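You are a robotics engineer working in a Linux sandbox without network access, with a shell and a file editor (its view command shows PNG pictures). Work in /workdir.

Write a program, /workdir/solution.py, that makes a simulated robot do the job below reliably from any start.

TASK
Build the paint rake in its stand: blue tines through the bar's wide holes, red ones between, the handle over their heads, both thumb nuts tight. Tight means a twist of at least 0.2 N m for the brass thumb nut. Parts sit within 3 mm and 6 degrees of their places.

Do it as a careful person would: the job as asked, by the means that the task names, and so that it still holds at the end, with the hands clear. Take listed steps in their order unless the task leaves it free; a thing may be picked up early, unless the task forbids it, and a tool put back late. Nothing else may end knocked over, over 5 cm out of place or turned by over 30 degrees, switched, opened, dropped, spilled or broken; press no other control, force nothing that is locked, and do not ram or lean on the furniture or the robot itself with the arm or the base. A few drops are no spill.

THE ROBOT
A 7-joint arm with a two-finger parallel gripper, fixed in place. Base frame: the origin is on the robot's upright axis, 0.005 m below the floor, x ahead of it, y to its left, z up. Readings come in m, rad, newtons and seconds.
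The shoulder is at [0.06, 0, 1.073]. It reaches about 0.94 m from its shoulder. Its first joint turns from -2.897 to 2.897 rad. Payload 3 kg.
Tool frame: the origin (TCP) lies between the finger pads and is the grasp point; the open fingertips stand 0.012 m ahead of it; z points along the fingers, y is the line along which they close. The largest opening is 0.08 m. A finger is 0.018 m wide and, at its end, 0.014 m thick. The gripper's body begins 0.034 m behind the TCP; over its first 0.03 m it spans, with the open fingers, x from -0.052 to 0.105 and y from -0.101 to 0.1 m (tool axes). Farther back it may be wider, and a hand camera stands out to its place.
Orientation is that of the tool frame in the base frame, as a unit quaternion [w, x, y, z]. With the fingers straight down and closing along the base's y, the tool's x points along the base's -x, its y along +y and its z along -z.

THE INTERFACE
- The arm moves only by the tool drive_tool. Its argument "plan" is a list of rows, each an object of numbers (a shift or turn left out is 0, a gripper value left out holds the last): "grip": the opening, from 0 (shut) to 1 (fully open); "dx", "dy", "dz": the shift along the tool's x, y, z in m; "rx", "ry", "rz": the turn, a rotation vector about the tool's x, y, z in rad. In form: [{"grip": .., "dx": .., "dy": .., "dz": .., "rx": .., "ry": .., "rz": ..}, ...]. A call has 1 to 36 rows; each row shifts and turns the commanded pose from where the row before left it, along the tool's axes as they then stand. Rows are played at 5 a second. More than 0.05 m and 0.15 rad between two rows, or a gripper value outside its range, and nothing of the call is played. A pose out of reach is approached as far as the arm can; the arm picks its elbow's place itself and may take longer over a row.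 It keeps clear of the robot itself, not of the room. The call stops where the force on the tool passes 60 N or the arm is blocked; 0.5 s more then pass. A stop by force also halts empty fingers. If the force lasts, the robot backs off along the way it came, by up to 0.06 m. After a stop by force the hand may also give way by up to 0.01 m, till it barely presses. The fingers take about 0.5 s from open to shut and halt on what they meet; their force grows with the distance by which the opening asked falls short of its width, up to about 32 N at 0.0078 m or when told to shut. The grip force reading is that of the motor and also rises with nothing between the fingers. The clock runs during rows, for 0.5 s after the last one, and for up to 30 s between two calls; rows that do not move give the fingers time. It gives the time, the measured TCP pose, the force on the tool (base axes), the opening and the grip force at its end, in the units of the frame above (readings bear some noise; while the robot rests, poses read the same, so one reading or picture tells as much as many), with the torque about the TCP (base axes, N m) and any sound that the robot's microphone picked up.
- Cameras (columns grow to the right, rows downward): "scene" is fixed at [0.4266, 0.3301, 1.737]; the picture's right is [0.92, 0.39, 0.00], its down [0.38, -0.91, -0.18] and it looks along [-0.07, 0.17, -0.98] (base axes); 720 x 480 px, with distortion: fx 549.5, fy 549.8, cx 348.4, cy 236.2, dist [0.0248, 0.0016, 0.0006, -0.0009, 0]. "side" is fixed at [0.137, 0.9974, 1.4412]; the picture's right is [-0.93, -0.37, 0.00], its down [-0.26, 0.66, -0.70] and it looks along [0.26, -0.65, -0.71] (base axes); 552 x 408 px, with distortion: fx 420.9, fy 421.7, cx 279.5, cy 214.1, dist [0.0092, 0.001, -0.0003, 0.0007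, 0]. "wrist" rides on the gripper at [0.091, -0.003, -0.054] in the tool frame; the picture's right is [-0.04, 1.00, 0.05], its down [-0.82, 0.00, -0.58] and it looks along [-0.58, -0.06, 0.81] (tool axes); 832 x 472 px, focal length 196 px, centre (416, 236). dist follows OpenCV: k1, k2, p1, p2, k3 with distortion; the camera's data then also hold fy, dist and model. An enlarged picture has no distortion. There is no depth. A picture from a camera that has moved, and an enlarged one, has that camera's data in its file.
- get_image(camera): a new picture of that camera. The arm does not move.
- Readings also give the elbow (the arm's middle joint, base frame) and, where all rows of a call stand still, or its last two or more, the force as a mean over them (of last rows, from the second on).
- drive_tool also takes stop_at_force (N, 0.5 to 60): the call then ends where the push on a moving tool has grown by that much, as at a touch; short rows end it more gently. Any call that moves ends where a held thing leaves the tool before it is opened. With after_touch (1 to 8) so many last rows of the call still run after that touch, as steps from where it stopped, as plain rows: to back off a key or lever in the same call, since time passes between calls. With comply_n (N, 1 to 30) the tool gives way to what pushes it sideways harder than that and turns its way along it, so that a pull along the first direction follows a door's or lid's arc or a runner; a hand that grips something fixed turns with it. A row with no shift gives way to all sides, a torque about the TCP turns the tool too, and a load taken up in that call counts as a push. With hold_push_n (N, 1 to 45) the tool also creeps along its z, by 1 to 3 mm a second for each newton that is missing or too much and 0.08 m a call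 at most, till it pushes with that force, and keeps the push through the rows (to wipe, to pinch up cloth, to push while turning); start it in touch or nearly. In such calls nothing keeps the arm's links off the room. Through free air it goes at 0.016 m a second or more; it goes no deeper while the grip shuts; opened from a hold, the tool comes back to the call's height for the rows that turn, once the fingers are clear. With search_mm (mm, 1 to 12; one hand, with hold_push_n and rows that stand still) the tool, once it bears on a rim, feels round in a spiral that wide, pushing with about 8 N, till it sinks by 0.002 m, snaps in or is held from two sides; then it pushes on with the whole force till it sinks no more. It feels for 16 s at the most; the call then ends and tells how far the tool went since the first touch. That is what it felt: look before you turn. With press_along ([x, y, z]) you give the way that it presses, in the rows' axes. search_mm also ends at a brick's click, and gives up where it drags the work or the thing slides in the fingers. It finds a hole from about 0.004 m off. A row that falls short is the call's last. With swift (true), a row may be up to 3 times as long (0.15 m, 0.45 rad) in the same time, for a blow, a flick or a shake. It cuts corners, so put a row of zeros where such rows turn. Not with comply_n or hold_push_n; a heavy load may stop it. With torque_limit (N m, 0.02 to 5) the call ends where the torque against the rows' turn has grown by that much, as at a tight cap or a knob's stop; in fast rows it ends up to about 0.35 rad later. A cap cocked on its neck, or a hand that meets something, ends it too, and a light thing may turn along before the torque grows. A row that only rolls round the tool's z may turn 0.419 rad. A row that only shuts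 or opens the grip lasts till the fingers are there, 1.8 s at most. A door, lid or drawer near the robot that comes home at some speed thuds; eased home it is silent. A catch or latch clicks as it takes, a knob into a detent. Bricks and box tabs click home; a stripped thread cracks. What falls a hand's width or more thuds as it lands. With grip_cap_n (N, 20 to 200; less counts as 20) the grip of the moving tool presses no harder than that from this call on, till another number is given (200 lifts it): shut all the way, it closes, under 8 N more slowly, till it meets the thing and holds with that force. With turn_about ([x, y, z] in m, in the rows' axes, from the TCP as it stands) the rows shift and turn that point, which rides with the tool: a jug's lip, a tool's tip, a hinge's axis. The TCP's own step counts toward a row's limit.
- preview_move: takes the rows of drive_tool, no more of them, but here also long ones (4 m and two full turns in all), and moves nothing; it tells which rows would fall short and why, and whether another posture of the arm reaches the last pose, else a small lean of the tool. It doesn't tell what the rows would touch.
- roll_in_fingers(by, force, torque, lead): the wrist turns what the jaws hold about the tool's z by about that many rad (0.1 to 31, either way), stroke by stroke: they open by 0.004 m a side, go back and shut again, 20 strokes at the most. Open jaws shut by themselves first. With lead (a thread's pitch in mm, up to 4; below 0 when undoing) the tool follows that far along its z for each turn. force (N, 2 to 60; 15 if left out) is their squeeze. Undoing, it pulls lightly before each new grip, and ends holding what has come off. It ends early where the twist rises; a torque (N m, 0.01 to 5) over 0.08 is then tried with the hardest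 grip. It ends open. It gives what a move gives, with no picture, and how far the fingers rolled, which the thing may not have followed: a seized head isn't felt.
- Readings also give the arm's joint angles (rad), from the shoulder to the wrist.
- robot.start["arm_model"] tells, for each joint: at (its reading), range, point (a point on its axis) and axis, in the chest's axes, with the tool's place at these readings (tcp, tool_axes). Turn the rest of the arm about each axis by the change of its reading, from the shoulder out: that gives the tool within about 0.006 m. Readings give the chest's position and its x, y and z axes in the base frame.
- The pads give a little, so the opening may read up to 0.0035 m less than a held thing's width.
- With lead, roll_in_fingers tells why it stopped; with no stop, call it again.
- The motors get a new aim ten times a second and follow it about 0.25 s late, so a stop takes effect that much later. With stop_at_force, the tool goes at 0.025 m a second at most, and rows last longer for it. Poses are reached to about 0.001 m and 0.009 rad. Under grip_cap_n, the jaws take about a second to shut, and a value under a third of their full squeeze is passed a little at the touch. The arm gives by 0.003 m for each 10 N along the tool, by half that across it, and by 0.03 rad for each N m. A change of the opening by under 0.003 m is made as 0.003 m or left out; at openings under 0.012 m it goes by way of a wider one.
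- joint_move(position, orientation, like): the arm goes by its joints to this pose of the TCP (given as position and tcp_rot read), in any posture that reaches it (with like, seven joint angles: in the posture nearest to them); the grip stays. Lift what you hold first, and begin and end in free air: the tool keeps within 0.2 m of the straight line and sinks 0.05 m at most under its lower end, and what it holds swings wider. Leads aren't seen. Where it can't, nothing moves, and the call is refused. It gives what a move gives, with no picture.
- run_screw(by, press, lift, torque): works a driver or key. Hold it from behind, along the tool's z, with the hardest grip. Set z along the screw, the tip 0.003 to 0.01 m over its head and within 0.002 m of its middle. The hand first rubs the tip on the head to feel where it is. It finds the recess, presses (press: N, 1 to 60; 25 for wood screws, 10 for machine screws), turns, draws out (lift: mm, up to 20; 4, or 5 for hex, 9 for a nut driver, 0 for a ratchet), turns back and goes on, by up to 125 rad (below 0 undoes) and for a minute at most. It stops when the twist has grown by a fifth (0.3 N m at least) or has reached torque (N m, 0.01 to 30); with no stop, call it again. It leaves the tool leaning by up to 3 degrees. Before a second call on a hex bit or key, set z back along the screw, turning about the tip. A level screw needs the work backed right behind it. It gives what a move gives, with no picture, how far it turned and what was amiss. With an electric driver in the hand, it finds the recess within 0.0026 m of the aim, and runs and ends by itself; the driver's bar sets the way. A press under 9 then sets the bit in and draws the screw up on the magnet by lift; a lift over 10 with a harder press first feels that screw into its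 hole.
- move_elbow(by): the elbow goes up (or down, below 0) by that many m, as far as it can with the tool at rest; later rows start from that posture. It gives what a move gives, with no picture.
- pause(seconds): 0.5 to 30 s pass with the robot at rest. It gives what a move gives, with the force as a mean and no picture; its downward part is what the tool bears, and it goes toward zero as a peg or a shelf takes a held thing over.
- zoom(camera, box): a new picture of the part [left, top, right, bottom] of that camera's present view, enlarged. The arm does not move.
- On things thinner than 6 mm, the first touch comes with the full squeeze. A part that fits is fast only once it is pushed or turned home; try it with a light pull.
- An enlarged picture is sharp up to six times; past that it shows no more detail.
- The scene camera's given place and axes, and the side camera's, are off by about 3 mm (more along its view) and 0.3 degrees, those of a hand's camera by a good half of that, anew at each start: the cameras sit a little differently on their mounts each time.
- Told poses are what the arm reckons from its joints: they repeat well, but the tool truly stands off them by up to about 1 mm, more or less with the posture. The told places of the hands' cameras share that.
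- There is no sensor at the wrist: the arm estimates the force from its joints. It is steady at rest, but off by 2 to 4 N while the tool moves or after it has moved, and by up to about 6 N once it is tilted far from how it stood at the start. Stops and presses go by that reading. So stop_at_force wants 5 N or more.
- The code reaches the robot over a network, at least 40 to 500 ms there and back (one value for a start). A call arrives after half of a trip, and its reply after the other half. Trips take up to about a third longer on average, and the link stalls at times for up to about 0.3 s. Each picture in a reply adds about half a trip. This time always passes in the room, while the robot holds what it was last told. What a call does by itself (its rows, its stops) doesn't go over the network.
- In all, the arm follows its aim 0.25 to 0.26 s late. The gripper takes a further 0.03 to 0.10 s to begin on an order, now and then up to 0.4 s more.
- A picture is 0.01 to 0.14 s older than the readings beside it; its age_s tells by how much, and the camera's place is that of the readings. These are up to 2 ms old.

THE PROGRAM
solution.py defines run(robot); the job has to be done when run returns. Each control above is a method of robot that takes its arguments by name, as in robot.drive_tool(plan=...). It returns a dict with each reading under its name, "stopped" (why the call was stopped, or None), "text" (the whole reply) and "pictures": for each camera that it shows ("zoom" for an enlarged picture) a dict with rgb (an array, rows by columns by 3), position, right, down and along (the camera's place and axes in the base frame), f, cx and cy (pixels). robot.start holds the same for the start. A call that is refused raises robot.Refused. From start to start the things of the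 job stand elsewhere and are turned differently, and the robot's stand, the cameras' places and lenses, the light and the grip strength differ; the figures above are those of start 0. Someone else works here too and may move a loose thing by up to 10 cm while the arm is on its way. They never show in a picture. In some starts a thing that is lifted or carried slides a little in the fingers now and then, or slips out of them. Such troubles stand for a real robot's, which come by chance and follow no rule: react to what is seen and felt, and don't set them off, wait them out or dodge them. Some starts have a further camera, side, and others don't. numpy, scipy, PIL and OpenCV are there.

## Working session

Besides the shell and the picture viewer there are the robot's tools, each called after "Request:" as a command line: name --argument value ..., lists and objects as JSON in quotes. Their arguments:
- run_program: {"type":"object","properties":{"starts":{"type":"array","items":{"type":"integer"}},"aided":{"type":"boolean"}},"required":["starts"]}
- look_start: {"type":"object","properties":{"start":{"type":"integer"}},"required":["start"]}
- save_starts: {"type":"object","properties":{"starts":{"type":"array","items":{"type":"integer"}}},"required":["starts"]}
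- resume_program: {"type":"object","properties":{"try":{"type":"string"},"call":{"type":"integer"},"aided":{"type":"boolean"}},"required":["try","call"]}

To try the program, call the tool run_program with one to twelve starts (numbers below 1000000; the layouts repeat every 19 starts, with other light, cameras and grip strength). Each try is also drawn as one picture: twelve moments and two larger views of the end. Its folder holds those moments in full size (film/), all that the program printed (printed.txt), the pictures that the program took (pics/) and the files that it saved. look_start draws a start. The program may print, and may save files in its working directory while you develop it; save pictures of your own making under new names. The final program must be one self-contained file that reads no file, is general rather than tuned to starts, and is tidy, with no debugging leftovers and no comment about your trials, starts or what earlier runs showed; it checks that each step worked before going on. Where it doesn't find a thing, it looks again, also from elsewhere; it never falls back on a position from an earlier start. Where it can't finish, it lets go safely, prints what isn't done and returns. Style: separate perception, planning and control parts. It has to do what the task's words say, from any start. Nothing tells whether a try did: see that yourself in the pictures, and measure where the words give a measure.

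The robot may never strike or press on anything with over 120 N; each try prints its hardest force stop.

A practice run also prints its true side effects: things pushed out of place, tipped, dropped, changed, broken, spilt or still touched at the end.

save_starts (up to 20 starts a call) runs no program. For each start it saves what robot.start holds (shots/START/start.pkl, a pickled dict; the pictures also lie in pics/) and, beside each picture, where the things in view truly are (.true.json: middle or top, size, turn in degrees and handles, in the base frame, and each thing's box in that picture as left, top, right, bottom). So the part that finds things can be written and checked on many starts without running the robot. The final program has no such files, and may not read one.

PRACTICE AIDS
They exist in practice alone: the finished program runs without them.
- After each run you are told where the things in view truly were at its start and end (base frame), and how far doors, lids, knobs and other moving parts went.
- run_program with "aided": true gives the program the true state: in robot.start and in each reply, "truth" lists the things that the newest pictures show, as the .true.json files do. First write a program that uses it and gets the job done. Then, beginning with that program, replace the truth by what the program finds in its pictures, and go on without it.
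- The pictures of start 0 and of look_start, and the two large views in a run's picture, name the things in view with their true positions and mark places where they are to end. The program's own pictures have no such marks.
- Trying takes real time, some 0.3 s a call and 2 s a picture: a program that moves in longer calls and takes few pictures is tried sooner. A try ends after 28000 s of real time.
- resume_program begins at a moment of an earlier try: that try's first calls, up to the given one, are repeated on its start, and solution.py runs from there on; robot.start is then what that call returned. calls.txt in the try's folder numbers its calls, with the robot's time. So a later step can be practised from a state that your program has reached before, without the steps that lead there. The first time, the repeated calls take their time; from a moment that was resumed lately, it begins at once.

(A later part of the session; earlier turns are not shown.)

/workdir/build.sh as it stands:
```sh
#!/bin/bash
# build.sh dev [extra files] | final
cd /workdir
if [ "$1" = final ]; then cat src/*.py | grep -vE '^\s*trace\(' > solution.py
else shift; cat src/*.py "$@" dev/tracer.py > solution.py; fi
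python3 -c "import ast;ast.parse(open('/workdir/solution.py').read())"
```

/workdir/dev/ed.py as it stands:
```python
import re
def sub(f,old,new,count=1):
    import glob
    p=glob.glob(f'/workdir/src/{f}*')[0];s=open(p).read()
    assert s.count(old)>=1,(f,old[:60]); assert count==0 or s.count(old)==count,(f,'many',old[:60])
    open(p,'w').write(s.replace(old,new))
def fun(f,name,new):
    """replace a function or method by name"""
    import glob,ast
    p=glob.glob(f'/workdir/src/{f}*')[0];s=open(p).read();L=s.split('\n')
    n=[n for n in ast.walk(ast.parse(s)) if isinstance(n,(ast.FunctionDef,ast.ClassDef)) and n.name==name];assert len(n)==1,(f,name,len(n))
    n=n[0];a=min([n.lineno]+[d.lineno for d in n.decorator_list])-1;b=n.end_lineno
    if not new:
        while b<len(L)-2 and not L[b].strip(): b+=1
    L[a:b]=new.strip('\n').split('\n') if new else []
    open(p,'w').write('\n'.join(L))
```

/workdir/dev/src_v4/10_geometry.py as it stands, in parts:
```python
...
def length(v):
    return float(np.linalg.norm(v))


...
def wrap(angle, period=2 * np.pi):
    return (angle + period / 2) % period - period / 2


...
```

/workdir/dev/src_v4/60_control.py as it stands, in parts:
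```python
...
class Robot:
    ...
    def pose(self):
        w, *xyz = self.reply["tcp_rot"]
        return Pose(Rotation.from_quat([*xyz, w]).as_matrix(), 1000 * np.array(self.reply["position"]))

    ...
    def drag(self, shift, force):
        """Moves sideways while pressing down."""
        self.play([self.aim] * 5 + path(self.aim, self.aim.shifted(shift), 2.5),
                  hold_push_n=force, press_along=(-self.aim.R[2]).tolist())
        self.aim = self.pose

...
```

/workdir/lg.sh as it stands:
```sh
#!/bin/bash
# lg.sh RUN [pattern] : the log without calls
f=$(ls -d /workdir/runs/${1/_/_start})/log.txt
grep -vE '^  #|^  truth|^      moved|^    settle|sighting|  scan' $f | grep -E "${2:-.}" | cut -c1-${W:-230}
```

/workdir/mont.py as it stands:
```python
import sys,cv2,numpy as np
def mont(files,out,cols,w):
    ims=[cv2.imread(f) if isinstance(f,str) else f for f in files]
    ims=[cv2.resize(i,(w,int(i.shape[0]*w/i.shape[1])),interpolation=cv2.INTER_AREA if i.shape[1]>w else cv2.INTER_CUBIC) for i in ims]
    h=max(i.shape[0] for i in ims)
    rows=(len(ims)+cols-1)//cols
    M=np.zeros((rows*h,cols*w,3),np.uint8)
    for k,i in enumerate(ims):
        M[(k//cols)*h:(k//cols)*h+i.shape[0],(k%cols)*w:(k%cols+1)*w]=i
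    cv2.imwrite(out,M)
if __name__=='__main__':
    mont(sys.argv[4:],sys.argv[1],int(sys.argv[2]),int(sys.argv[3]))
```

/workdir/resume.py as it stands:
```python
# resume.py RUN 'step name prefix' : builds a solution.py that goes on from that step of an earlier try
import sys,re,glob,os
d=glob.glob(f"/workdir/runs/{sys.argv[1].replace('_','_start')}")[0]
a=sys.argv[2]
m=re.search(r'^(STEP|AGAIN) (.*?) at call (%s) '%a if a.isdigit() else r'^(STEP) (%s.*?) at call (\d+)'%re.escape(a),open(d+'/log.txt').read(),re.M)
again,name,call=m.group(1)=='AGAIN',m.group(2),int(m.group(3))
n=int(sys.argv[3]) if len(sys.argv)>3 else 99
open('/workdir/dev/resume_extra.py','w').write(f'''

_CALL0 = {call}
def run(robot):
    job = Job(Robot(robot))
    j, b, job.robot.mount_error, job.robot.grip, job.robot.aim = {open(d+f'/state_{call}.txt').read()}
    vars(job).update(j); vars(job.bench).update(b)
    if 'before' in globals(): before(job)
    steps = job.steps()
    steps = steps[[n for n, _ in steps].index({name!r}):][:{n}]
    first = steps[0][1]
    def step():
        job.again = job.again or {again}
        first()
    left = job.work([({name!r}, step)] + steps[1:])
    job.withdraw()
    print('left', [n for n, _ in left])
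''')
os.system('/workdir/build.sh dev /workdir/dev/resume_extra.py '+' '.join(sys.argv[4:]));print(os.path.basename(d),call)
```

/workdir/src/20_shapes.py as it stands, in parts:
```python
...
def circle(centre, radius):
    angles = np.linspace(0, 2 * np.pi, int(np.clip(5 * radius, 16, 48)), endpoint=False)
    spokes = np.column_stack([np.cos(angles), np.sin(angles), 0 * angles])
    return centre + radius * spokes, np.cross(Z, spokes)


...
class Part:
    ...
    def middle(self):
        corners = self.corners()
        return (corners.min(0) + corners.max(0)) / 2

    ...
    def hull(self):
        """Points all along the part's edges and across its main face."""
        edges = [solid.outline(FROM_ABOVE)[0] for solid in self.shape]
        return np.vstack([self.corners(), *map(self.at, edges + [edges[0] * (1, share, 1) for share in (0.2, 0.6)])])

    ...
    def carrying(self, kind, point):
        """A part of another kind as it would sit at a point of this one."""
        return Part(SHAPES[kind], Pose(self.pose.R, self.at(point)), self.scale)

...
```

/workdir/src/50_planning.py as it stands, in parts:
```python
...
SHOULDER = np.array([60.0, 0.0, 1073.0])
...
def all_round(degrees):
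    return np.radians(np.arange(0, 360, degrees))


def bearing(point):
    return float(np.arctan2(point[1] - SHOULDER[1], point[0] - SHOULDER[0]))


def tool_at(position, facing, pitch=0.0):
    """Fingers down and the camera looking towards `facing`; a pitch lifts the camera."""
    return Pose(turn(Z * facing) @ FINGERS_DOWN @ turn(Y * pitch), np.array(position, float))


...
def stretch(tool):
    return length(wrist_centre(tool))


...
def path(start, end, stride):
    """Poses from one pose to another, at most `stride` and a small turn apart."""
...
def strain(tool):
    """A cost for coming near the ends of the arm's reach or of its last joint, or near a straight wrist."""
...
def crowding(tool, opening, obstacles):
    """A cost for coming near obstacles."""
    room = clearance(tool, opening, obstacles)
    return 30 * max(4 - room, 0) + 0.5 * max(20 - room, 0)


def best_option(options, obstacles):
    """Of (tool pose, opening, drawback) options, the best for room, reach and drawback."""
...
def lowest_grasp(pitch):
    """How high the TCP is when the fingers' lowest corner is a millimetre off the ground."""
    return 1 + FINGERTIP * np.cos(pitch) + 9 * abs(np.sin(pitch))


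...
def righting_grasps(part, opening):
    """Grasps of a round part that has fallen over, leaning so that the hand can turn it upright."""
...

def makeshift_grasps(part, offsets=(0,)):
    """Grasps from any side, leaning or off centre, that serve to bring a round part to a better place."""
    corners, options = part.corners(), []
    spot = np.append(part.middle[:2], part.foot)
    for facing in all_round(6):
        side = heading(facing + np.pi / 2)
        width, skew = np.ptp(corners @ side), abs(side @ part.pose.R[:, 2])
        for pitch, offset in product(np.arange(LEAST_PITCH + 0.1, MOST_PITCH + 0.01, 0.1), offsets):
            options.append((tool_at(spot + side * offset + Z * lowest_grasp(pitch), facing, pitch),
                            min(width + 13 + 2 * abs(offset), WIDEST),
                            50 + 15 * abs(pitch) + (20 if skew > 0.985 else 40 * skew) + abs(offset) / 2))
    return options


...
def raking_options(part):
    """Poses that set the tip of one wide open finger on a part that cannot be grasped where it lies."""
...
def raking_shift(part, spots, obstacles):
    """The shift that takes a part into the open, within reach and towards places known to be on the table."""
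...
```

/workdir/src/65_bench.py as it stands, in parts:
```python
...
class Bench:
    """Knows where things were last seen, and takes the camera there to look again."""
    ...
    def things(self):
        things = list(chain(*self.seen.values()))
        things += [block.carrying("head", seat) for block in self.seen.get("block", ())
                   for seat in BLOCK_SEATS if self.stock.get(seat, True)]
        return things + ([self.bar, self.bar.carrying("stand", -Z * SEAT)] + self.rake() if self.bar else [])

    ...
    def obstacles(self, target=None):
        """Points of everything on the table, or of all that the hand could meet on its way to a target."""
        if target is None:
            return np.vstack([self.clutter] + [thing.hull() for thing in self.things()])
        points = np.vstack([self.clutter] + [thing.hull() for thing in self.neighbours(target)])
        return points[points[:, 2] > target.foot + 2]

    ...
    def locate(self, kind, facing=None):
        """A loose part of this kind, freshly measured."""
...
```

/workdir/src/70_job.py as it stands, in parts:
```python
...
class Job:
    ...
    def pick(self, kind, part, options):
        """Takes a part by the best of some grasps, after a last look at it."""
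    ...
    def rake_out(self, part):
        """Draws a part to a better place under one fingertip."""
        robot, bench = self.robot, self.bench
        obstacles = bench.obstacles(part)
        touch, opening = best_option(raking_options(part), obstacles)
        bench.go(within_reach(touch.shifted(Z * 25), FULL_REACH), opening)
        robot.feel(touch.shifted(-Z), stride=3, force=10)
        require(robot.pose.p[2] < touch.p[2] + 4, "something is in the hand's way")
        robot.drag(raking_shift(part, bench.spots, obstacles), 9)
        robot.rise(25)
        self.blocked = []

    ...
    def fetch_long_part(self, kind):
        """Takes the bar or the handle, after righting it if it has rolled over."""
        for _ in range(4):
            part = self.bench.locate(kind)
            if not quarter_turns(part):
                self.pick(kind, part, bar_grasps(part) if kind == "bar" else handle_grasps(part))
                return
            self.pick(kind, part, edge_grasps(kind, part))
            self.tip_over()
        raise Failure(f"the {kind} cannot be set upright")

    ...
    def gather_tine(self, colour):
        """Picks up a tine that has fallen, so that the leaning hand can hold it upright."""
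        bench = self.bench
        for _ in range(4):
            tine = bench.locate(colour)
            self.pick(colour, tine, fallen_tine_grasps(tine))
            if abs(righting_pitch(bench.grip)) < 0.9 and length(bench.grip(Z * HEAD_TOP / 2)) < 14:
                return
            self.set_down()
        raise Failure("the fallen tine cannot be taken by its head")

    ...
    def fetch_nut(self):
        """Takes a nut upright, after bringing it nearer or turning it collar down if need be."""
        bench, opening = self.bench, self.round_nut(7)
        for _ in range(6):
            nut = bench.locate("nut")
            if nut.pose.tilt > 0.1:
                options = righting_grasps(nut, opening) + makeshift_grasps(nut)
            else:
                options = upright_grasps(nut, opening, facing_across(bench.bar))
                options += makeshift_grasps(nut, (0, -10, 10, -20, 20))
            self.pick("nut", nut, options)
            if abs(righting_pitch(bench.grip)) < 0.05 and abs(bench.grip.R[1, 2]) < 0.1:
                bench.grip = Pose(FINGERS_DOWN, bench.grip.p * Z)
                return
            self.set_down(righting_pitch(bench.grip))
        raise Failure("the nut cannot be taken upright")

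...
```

```bash
cd /workdir && W=170 ./lg.sh 028_39 | awk '/STEP tine 5/{f=1} f' | grep -E "option|last look|TROUBLE" | head -24
```

```text
      option <[429.56 534.94 883.67] [153.57 -93.9    0.  ]> 24 stretch 562.45 room 23.19 cost 0.00
  last look [pic 47 rec 72] <head [429.64 535.14 870.66] yaw 127.93 tilt 0.0 sup 0.97> [ 0.09  0.2  -0.01] 0.00
TROUBLE tine 5 (red) a move was cut short (TEST DROP)
      option <[495.02 514.92 838.02] [  66.7  -149.82   10.08]> 26.02 stretch 651.25 room 4.32 cost 62.48
  last look [pic 56 rec 94] <red [491.5  510.82 828.97] yaw 95.21 tilt 83.4 sup 0.97> [-0.05 -0.15 -0.38] 0.07
      option <[452.1  329.71 839.  ] [174.3  -22.95  26.34]> 23.90 stretch 395.76 room 10.52 cost 183.41
      option <[452.13 328.61 835.9 ] [ 18.82 179.01   0.  ]> 26.45 stretch 424.69 room 6.03 cost 58.72
  last look [pic 59 rec 98] <red [457.2  327.46 829.66] yaw 110.81 tilt 83.9 sup 0.97> [-0.35  0.13  0.3 ] 0.00
      option <[470.68 299.97 835.91] [ 23.49 178.46   0.  ]> 23.90 stretch 421.64 room 6.31 cost 206.56
      option <[471.08 299.39 835.9 ] [ 18.82 179.01   0.  ]> 26.64 stretch 421.62 room 7.98 cost 58.53
  last look [pic 62 rec 102] <red [476.03 298.25 829.54] yaw -73.12 tilt 83.9 sup 0.97> [-0.43  0.24  0.17] 0.00
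      option <[470.68 299.97 836.82] [ 23.49 178.46   0.  ]> 23.90 stretch 421.58 room 6.31 cost 206.56
      option <[470.96 299.84 835.9 ] [ 18.82 179.01   0.  ]> 26.72 stretch 421.79 room 8.09 cost 58.82
  last look [pic 65 rec 106] <red [475.76 298.64 829.65] yaw 42.17 tilt 84.0 sup 0.96> [-0.56  0.23  0.27] 0.00
      option <[470.68 299.97 835.82] [ 23.49 178.46   0.  ]> 23.90 stretch 421.65 room 6.31 cost 206.50
TROUBLE tine 5 (red) the fallen tine cannot be taken by its head
      option <[470.91 299.63 835.9 ] [ 18.82 179.01   0.  ]> 26.34 stretch 421.63 room 8.16 cost 57.16
  last look [pic 72 rec 125] <red [476.13 298.44 829.19] yaw -131.72 tilt 84.1 sup 0.98> [-0.22  0.04 -0.19] 0.00
      option <[470.68 299.97 836.18] [ 23.49 178.46   0.  ]> 23.90 stretch 421.62 room 6.33 cost 206.62
      option <[470.35 300.47 835.9 ] [ 18.82 179.01   0.  ]> 26.76 stretch 421.67 room 8.56 cost 58.75
  last look [pic 75 rec 129] <red [475.21 299.35 829.48] yaw -72.84 tilt 83.9 sup 0.99> [-0.5   0.33  0.11] 0.00
      option <[470.68 299.97 836.18] [ 23.49 178.46   0.  ]> 23.90 stretch 421.62 room 6.33 cost 206.90
      option <[471.68 299.37 837.45] [ 26.38 166.59  -2.65]> 26.12 stretch 400.67 room 7.39 cost 59.71
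  last look [pic 78 rec 134] <red [476.95 297.98 829.27] yaw 102.39 tilt 84.0 sup 0.98> [-0.05  0.15 -0.11] 0.00
```

```bash
cd /workdir && sed -n 186,206p runs/028_start37/log.txt | grep -vE "moved|candidates" | cut -c1-250;  cat > /tmp/t4.py <<'E'
exec(open('dev/tools.py').read())
import re
def state(run,call):
    j,b,me,g,aim=eval(open(f'runs/{run}/state_{call}.txt').read())
    B=Bench.__new__(Bench);vars(B).update(b);return B
ims=[]
for run in ('028_start39','028_start37','028_start41','028_start44'):
    calls=sorted(int(re.findall(r'state_(\d+)',f)[0]) for f in glob.glob(f'runs/{run}/state_*'))
    B=state(run,calls[-1]);im=np.full((800,800,3),255,np.uint8)
    def px(p): return tuple(np.round([400-(p[1]-B.middle[1]),400-(p[0]-B.middle[0])]).astype(int))
    for t in B.things():
        for p in t.hull(): cv2.circle(im,px(p),1,(0,0,0),-1)
    for p in B.clutter: cv2.circle(im,px(p),2,(0,0,int(min(255,2*(p[2]-B.table)))),-1)
    for p in B.spots: cv2.circle(im,px(p),3,(0,200,0),-1)
    ims.append(im)
mont(ims,'/workdir/v/m1.png',2,600)
E
python3 /tmp/t4.py
```

```text
inspect blue [pic 37 rec 55] <blue [288.39 577.98 769.46] yaw -15.39 tilt 87.0 sup 0.88>
  #97 drive 11  t 170.10 [293.8 560.  928.2] F [1.7, -0.8, 0.9] Mz 0.14 open 79.80 0.00 q [ 0.55  1.98 -0.28  0.83 -1.03]
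  two views [pic 37 rec 56] <blue [288.47 577.81 770.42] yaw -46.63 tilt 87.2 sup 0.84> 0.29
  two views [pic 38 rec 57] <blue [288.47 577.81 770.42] yaw -46.63 tilt 87.2 sup 0.84>
      option <[293.95 580.24 778.95] [  60.63 -157.96    6.08]> 27.19 stretch 581.17 room -7.97 cost 437.29
      option <[297.03 625.13 791.22] [  -0.   -134.16   -0.  ]> 80 stretch 662.18 room -0.91 cost 165.71
  #99 drive 25  t 192.70 [297.  625.1 907.2] F [0.6, -2.3, -3.2] Mz 0.10 open 79.80 0.10 q [0.34 1.32 0.43 1.44 0.92]
  #100 drive 10 {'stop_at_force': 15} t 197.10 [296.3 625.3 814.7] F [-0.9, -2.4, -2.7] Mz 0.04 open 79.80 0.00 q [0.32 1.28 0.41 1.34 0.85]
  #101 drive 9 {'stop_at_force': 10} t 199.70 [297.5 625.1 790.3] F [2.3, -0.9, 2.3] Mz 0.31 open 79.70 0.10 q [0.31 1.25 0.41 1.33 0.84]
  truth ('broad blue tine', (0.273, 0.57, 0.77), -66.0, 90)
  #102 drive 30 {'hold_push_n': 9, 'press_along': [-0.7173560908995228, -0.0, 0.6967067093471654]} t 206.40 [255.9 596.7 779.7] F [17.5, 5.3, 5.7] Mz 1.07 open 79.80 0.60 q [0.33 1.5  0.43 1.21 0.79]
  truth ('broad blue tine', (0.204, 0.656, 0.8), -105.0, 0) ('broad blue tine', (0.264, 0.576, 0.77), 122.0, 87) ('fine red tine', (0.174, 0.631, 0.8), -39.0, 0) ('fine red tine', (0.219, 0.577, 0.8), 10.0, 0) ('fine red tine', (0.226, 0.628, 0.8), 1
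  #103 drive 3  t 207.70 [247.9 595.3 798.8] F [4.5, 1.6, 0.1] Mz 0.40 open 79.80 0.10 q [0.35 1.56 0.45 1.19 0.8 ]
  truth ('broad blue tine', (0.198, 0.652, 0.8), -105.0, 0) ('fine red tine', (0.168, 0.627, 0.8), -39.0, 0) ('fine red tine', (0.214, 0.573, 0.8), 10.0, 0) ('fine red tine', (0.22, 0.625, 0.8), 13.0, 0) ('fine red tine', (0.243, 0.598, 0.8), -162.0,
TROUBLE tine 1 (blue) a move was cut short (None)
  #104 drive 6  t 209.70 [247.9 595.3 798.7] F [4.8, 1.5, 0.0] Mz 0.45 open 79.80 0.10 q [0.35 1.56 0.45 1.19 0.81]
  #105 drive 8  t 212.00 [245.1 594.4 907. ] F [1.8, -2.6, -2.3] Mz -0.01 open 79.80 0.10 q [0.38 1.62 0.48 1.3  0.88]
  truth ('broad blue tine', (0.196, 0.651, 0.8), -105.0, 0) ('fine red tine', (0.166, 0.626, 0.8), -38.0, 0) ('fine red tine', (0.212, 0.572, 0.8), 11.0, 0) ('fine red tine', (0.218, 0.624, 0.8), 13.0, 0) ('fine red tine', (0.241, 0.597, 0.8), -162.0
AGAIN tine 1 (blue) at call 105 real 160 cpu 37
```

View /workdir/v/m1.png

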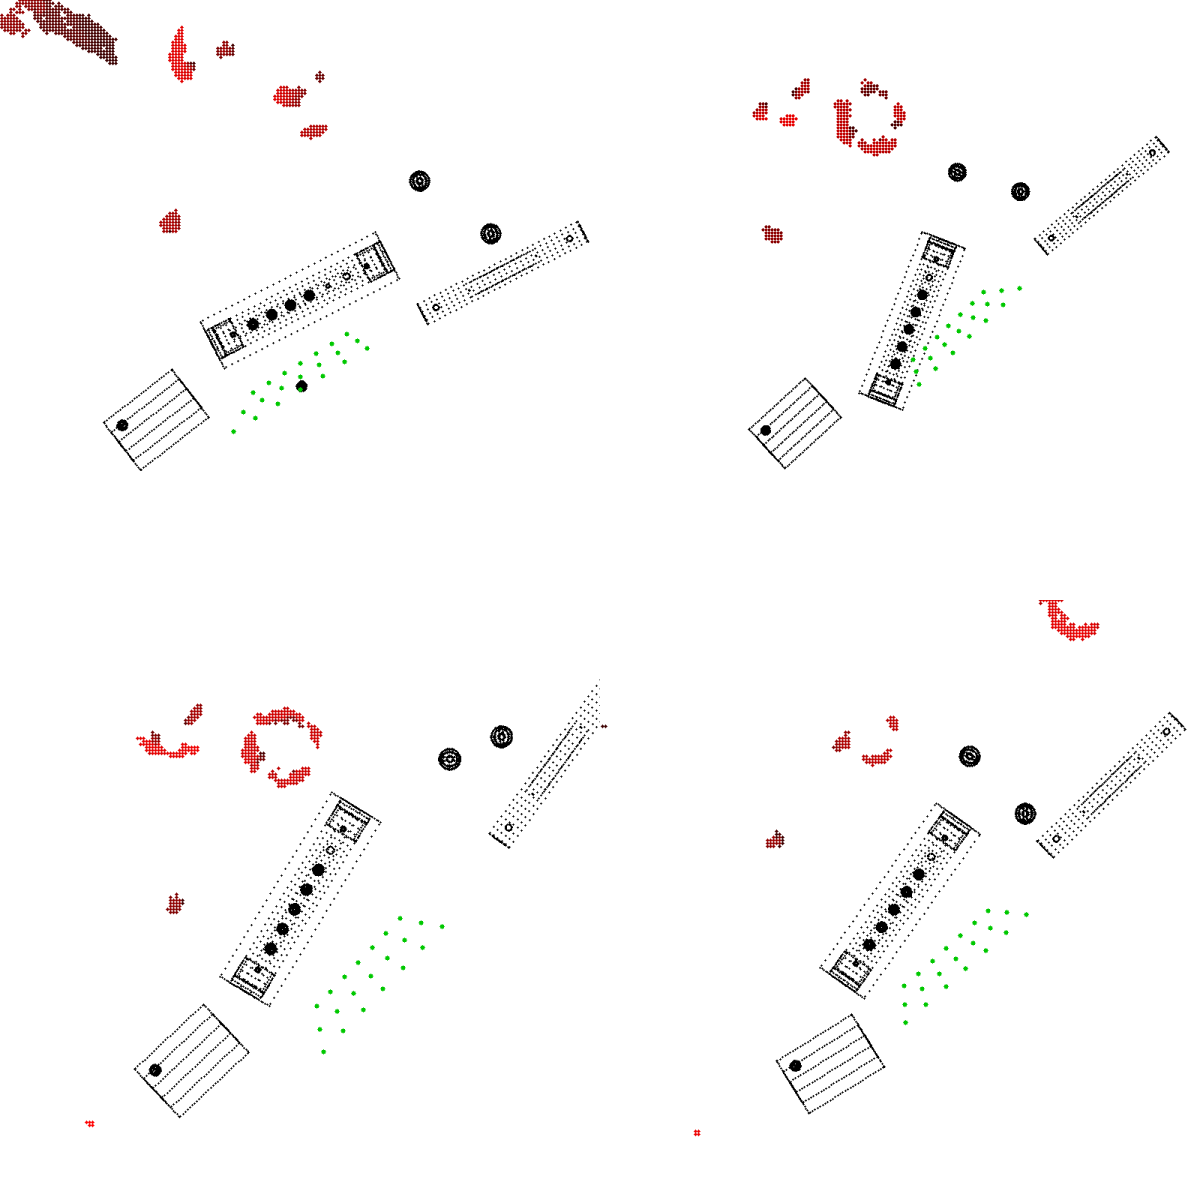

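```bash
cd /workdir && cat >> dev/tools.py <<'E'
import re
def state(run,call=None):
    run=run.replace('_','_start') if 'start' not in run else run
    if call is None: call=max(int(re.findall(r'state_(\d+)',f)[0]) for f in glob.glob(f'/workdir/runs/{run}/state_*'))
    j,b,me,g,aim=eval(open(f'/workdir/runs/{run}/state_{call}.txt').read())
    B=Bench.__new__(Bench);vars(B).update(b);return B
E
cat > /tmp/t4.py <<'E'
exec(open('dev/tools.py').read())
for d in sorted(glob.glob('runs/02[1358]_start*')):
    B=state(os.path.basename(d));B.seen['red']=B.seen['blue']=[]
    if not B.spots or not B.bar: continue
    ob=B.obstacles();out=[]
    for spot in B.spots:
        for f in all_round(15):
            t=tool_at(spot+Z*lowest_grasp(.8),f,.8)
            out.append((strain(t),t,f))
    out.sort(key=lambda a:a[0]);res=[]
    for s,t,f in out:
        if res and s>min(r[0] for r in res): break
        res.append((s+crowding(t,28,ob),s,round(np.degrees(wrap(f-bearing(t.p)))),round(stretch(t)),round(length((t.p-SHOULDER)[:2]))))
    print(d[5:],round(B.table),np.round(min(res),1))
E
python3 /tmp/t4.py
```

```text
021_start13 689 [   0.    0. -104.  578.  642.]
021_start17 795 [   0.    0. -103.  515.  605.]
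021_start19 727 [   0.    0. -104.  580.  658.]
021_start21 720 [   0.    0. -104.  580.  655.]
021_start34 719 [   0.    0. -103.  612.  688.]
025_start30 798 [   0.    0. -103.  479.  569.]
025_start31 785 [   0.    0. -103.  660.  754.]
025_start32 689 [   0.    0. -103.  578.  641.]
025_start33 912 [   0.    0. -103.  680.  789.]
025_start35 785 [   0.    0. -103.  520.  609.]
025_start36 796 [   0.    0. -103.  515.  605.]
028_start37 764 [  6.4   0.  -92.  418.  465. ]
028_start38 726 [   0.    0. -104.  580.  658.]
028_start39 823 [ 50.2  43.4 110.  404.  512. ]
028_start41 792 [  0.   0. -97. 455. 526.]
028_start43 852 [  0.   0.  97. 452. 533.]
028_start44 817 [  0.   0. -94. 511. 584.]
```

```bash
cd /workdir && python3 - <<'E'
import sys;sys.path.insert(0,'dev')
from ed import *
sub('50','''def makeshift_grasps(part, offsets=(0,)):
    """Grasps from any side, leaning or off centre, that serve to bring a round part to a better place."""
''','''def makeshift_grasps(part, offsets=(0,), reluctance=50):
    """Grasps from any side, leaning or off centre, that serve to bring a round part to a better place."""
''')
sub('50','''                            50 + 15 * abs(pitch)''','''                            reluctance + 15 * abs(pitch)''')
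fun('50','fallen_tine_grasps','''
def fallen_tine_grasps(tine, reluctance):
    head = tine.carrying("head", (0, 0, 0))
    beside_shaft = [option for option in makeshift_grasps(head, (0, -12, 12), reluctance)
                    if abs(option[0].R[:, 1] @ tine.pose.R[:, 2]) < 0.65]
    return righting_grasps(head, 28) + makeshift_grasps(tine, (0,), reluctance) + beside_shaft
''')
sub('70','''        for _ in range(4):
            tine = bench.locate(colour)
            self.pick(colour, tine, fallen_tine_grasps(tine))
''','''        for reluctance in (50, 200, 400, 400):
            tine = bench.locate(colour)
            self.pick(colour, tine, fallen_tine_grasps(tine, reluctance))
''')
sub('70','''        for _ in range(6):
            nut = bench.locate("nut")
            if nut.pose.tilt > 0.1:
                options = righting_grasps(nut, opening) + makeshift_grasps(nut)
''','''        for reluctance in range(50, 301, 50):
            nut = bench.locate("nut")
            if nut.pose.tilt > 0.1:
                options = righting_grasps(nut, opening) + makeshift_grasps(nut, (0,), reluctance)
''')
sub('70','''makeshift_grasps(nut, (0, -10, 10, -20, 20))''','''makeshift_grasps(nut, (0, -10, 10, -20, 20), reluctance)''')
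sub('70','''        touch, opening = best_option(raking_options(part), obstacles)
''','''        shift = raking_shift(part, bench.spots, obstacles)
        touch, opening = best_option(raking_options(part), np.vstack([obstacles - t * shift for t in (0, 0.5, 1)]))
''')
sub('70','''robot.drag(raking_shift(part, bench.spots, obstacles), 9)''','''robot.drag(shift, 9)''')
E
grep -m1 "AGAIN tine 5" runs/028_start39/log.txt; python3 resume.py 028_39 $(grep -m1 -oP "AGAIN tine 5.*at call \K\d+" runs/028_start39/log.txt) 1; grep -B6 "TROUBLE.*hand's way" runs/028_start39/log.txt runs/028_start41/log.txt -h | grep -v "truth\|moved" | cut -c1-200
```

```text
AGAIN tine 5 (red) at call 168 real 178 cpu 9
028_start39 168
      option <[452.1  329.71 837.19] [ 22.76 172.88  -1.13]> 23.90 stretch 414.43 room 5.69 cost 183.29
  #637 drive 6  t 1448.20 [452.  328.6 957.9] F [2.8, 0.5, 0.5] Mz 0.22 open 11.60 37.10 q [ 1.34  2.37 -0.31  0.71  1.2 ]
  #638 drive 11 {'stop_at_force': 15} t 1452.90 [451.  329.4 855.2] F [3.4, -1.9, 0.6] Mz 0.30 open 0.00 28.90 q [ 0.91  2.35 -0.8   0.59  1.55] STOP stopped in row 11: the held thing left the tool
TROUBLE tine 5 (red) something is in the hand's way
--
  two views [pic 59 rec 100] <red [322.34 615.38 799.37] yaw 131.94 tilt 83.5 sup 0.73>
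      option <[322.63 631.41 805.94] [ 124.34 -124.34    6.22]> 31.85 stretch 617.63 room -6.54 cost 388.51
  #193 drive 9  t 300.20 [322.6 631.2 937.2] F [0.2, 0.2, -0.9] Mz 0.17 open 32.30 0.10 q [ 0.05  1.53 -0.07  1.1  -0.34]
  #194 drive 11 {'stop_at_force': 15} t 304.60 [323.1 632.2 858.6] F [2.0, 0.2, 1.0] Mz -0.06 open 32.30 0.10 q [ 0.02  1.55 -0.07  0.96 -0.34] STOP stopped in row 10: TOUCH
TROUBLE tine 5 (red) something is in the hand's way
```

Request:
resume_program --try "028_start39" --call 168 --aided true

```text
start 39: the program ran to its end; ended at 388 s after 49 calls; force stops 0; side effects: none; picture: runs/029_start39/film.png
truly, at the start (base frame, m): grey rake stand middle [0.571, 0.33, 0.855], turned -63.0 degrees; rake bar middle [0.452, 0.329, 0.847], turned -58.0 degrees; broad blue tine middle [0.395, 0.508, 0.857], turned -4.0 degrees; fine red tine middle [0.371, 0.54, 0.857], turned -50.0 degrees; fine red tine middle [0.42, 0.477, 0.857], turned -81.0 degrees; fine red tine middle [0.43, 0.535, 0.857], turned -133.0 degrees; fine red tine middle [0.455, 0.504, 0.857], turned 88.0 degrees; broad blue tine middle [0.405, 0.567, 0.857], turned 116.0 degrees; rake handle middle [0.608, 0.064, 0.843], turned -62.0 degrees; brass thumb nut middle [0.73, 0.175, 0.831], turned -38.0 degrees; brass thumb nut middle [0.66, 0.08, 0.831], turned -85.0 degrees; tine block middle [0.413, 0.522, 0.848], turned -52.0 degrees; teaspoon middle [0.609, 0.614, 0.836], turned -60.0 degrees; rubber dabber middle [0.671, 0.503, 0.87], turned -64.0 degrees
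truly, at the end (base frame, m): grey rake stand middle [0.571, 0.33, 0.855], turned -63.0 degrees; rake bar middle [0.572, 0.33, 0.9], turned -63.0 degrees; broad blue tine middle [0.54, 0.392, 0.875], turned 133.0 degrees; fine red tine middle [0.566, 0.342, 0.875], turned -2.0 degrees; fine red tine middle [0.553, 0.367, 0.875], turned -147.0 degrees; fine red tine middle [0.592, 0.292, 0.875], turned -168.0 degrees; fine red tine middle [0.579, 0.317, 0.875], turned 114.0 degrees; broad blue tine middle [0.404, 0.567, 0.857], turned 116.0 degrees; rake handle middle [0.608, 0.064, 0.843], turned -62.0 degrees; brass thumb nut middle [0.73, 0.175, 0.831], turned -38.0 degrees; brass thumb nut middle [0.66, 0.08, 0.831], turned -85.0 degrees; white-tipped stir stick middle [0.841, 0.332, 0.889], turned 82.0 degrees; rubber dabber middle [0.671, 0.503, 0.87], turned -64.0 degrees; white paint cup middle [0.838, 0.315, 0.87], turned -118.0 degrees; tine block middle [0.412, 0.522, 0.848], turned -52.0 degrees; plastic paint spreader middle [0.745, 0.546, 0.833], turned -62.0 degrees
left []
```

```bash
cd /workdir && W=170 ./lg.sh 029_39 "option|last look|TROUBLE"; ./build.sh dev
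```

```text
      option <[494.81 514.97 838.02] [  66.7  -149.82   10.08]> 26.02 stretch 651.15 room 4.06 cost 62.60
  last look [pic 9 rec 21] <red [491.35 510.87 829.04] yaw 96.61 tilt 83.4 sup 0.98> [ 0.01 -0.14 -0.31] 0.07
      option <[452.1  329.71 838.71] [174.3  -22.95  26.34]> 23.90 stretch 395.79 room 10.58 cost 183.37
      option <[452.61 329.61 838.88] [163.3  -20.67  59.61]> 28 stretch 374.04 room 8.30 cost 116.39
  last look [pic 12 rec 25] <red [457.74 328.6  829.82] yaw 103.80 tilt 83.9 sup 0.99> [-0.29  0.28  0.44] 0.00
      option <[599.02 291.92 915.92] [-166.97    0.     67.23]> 30 stretch 676.21 room 7.75 cost 6.13
```

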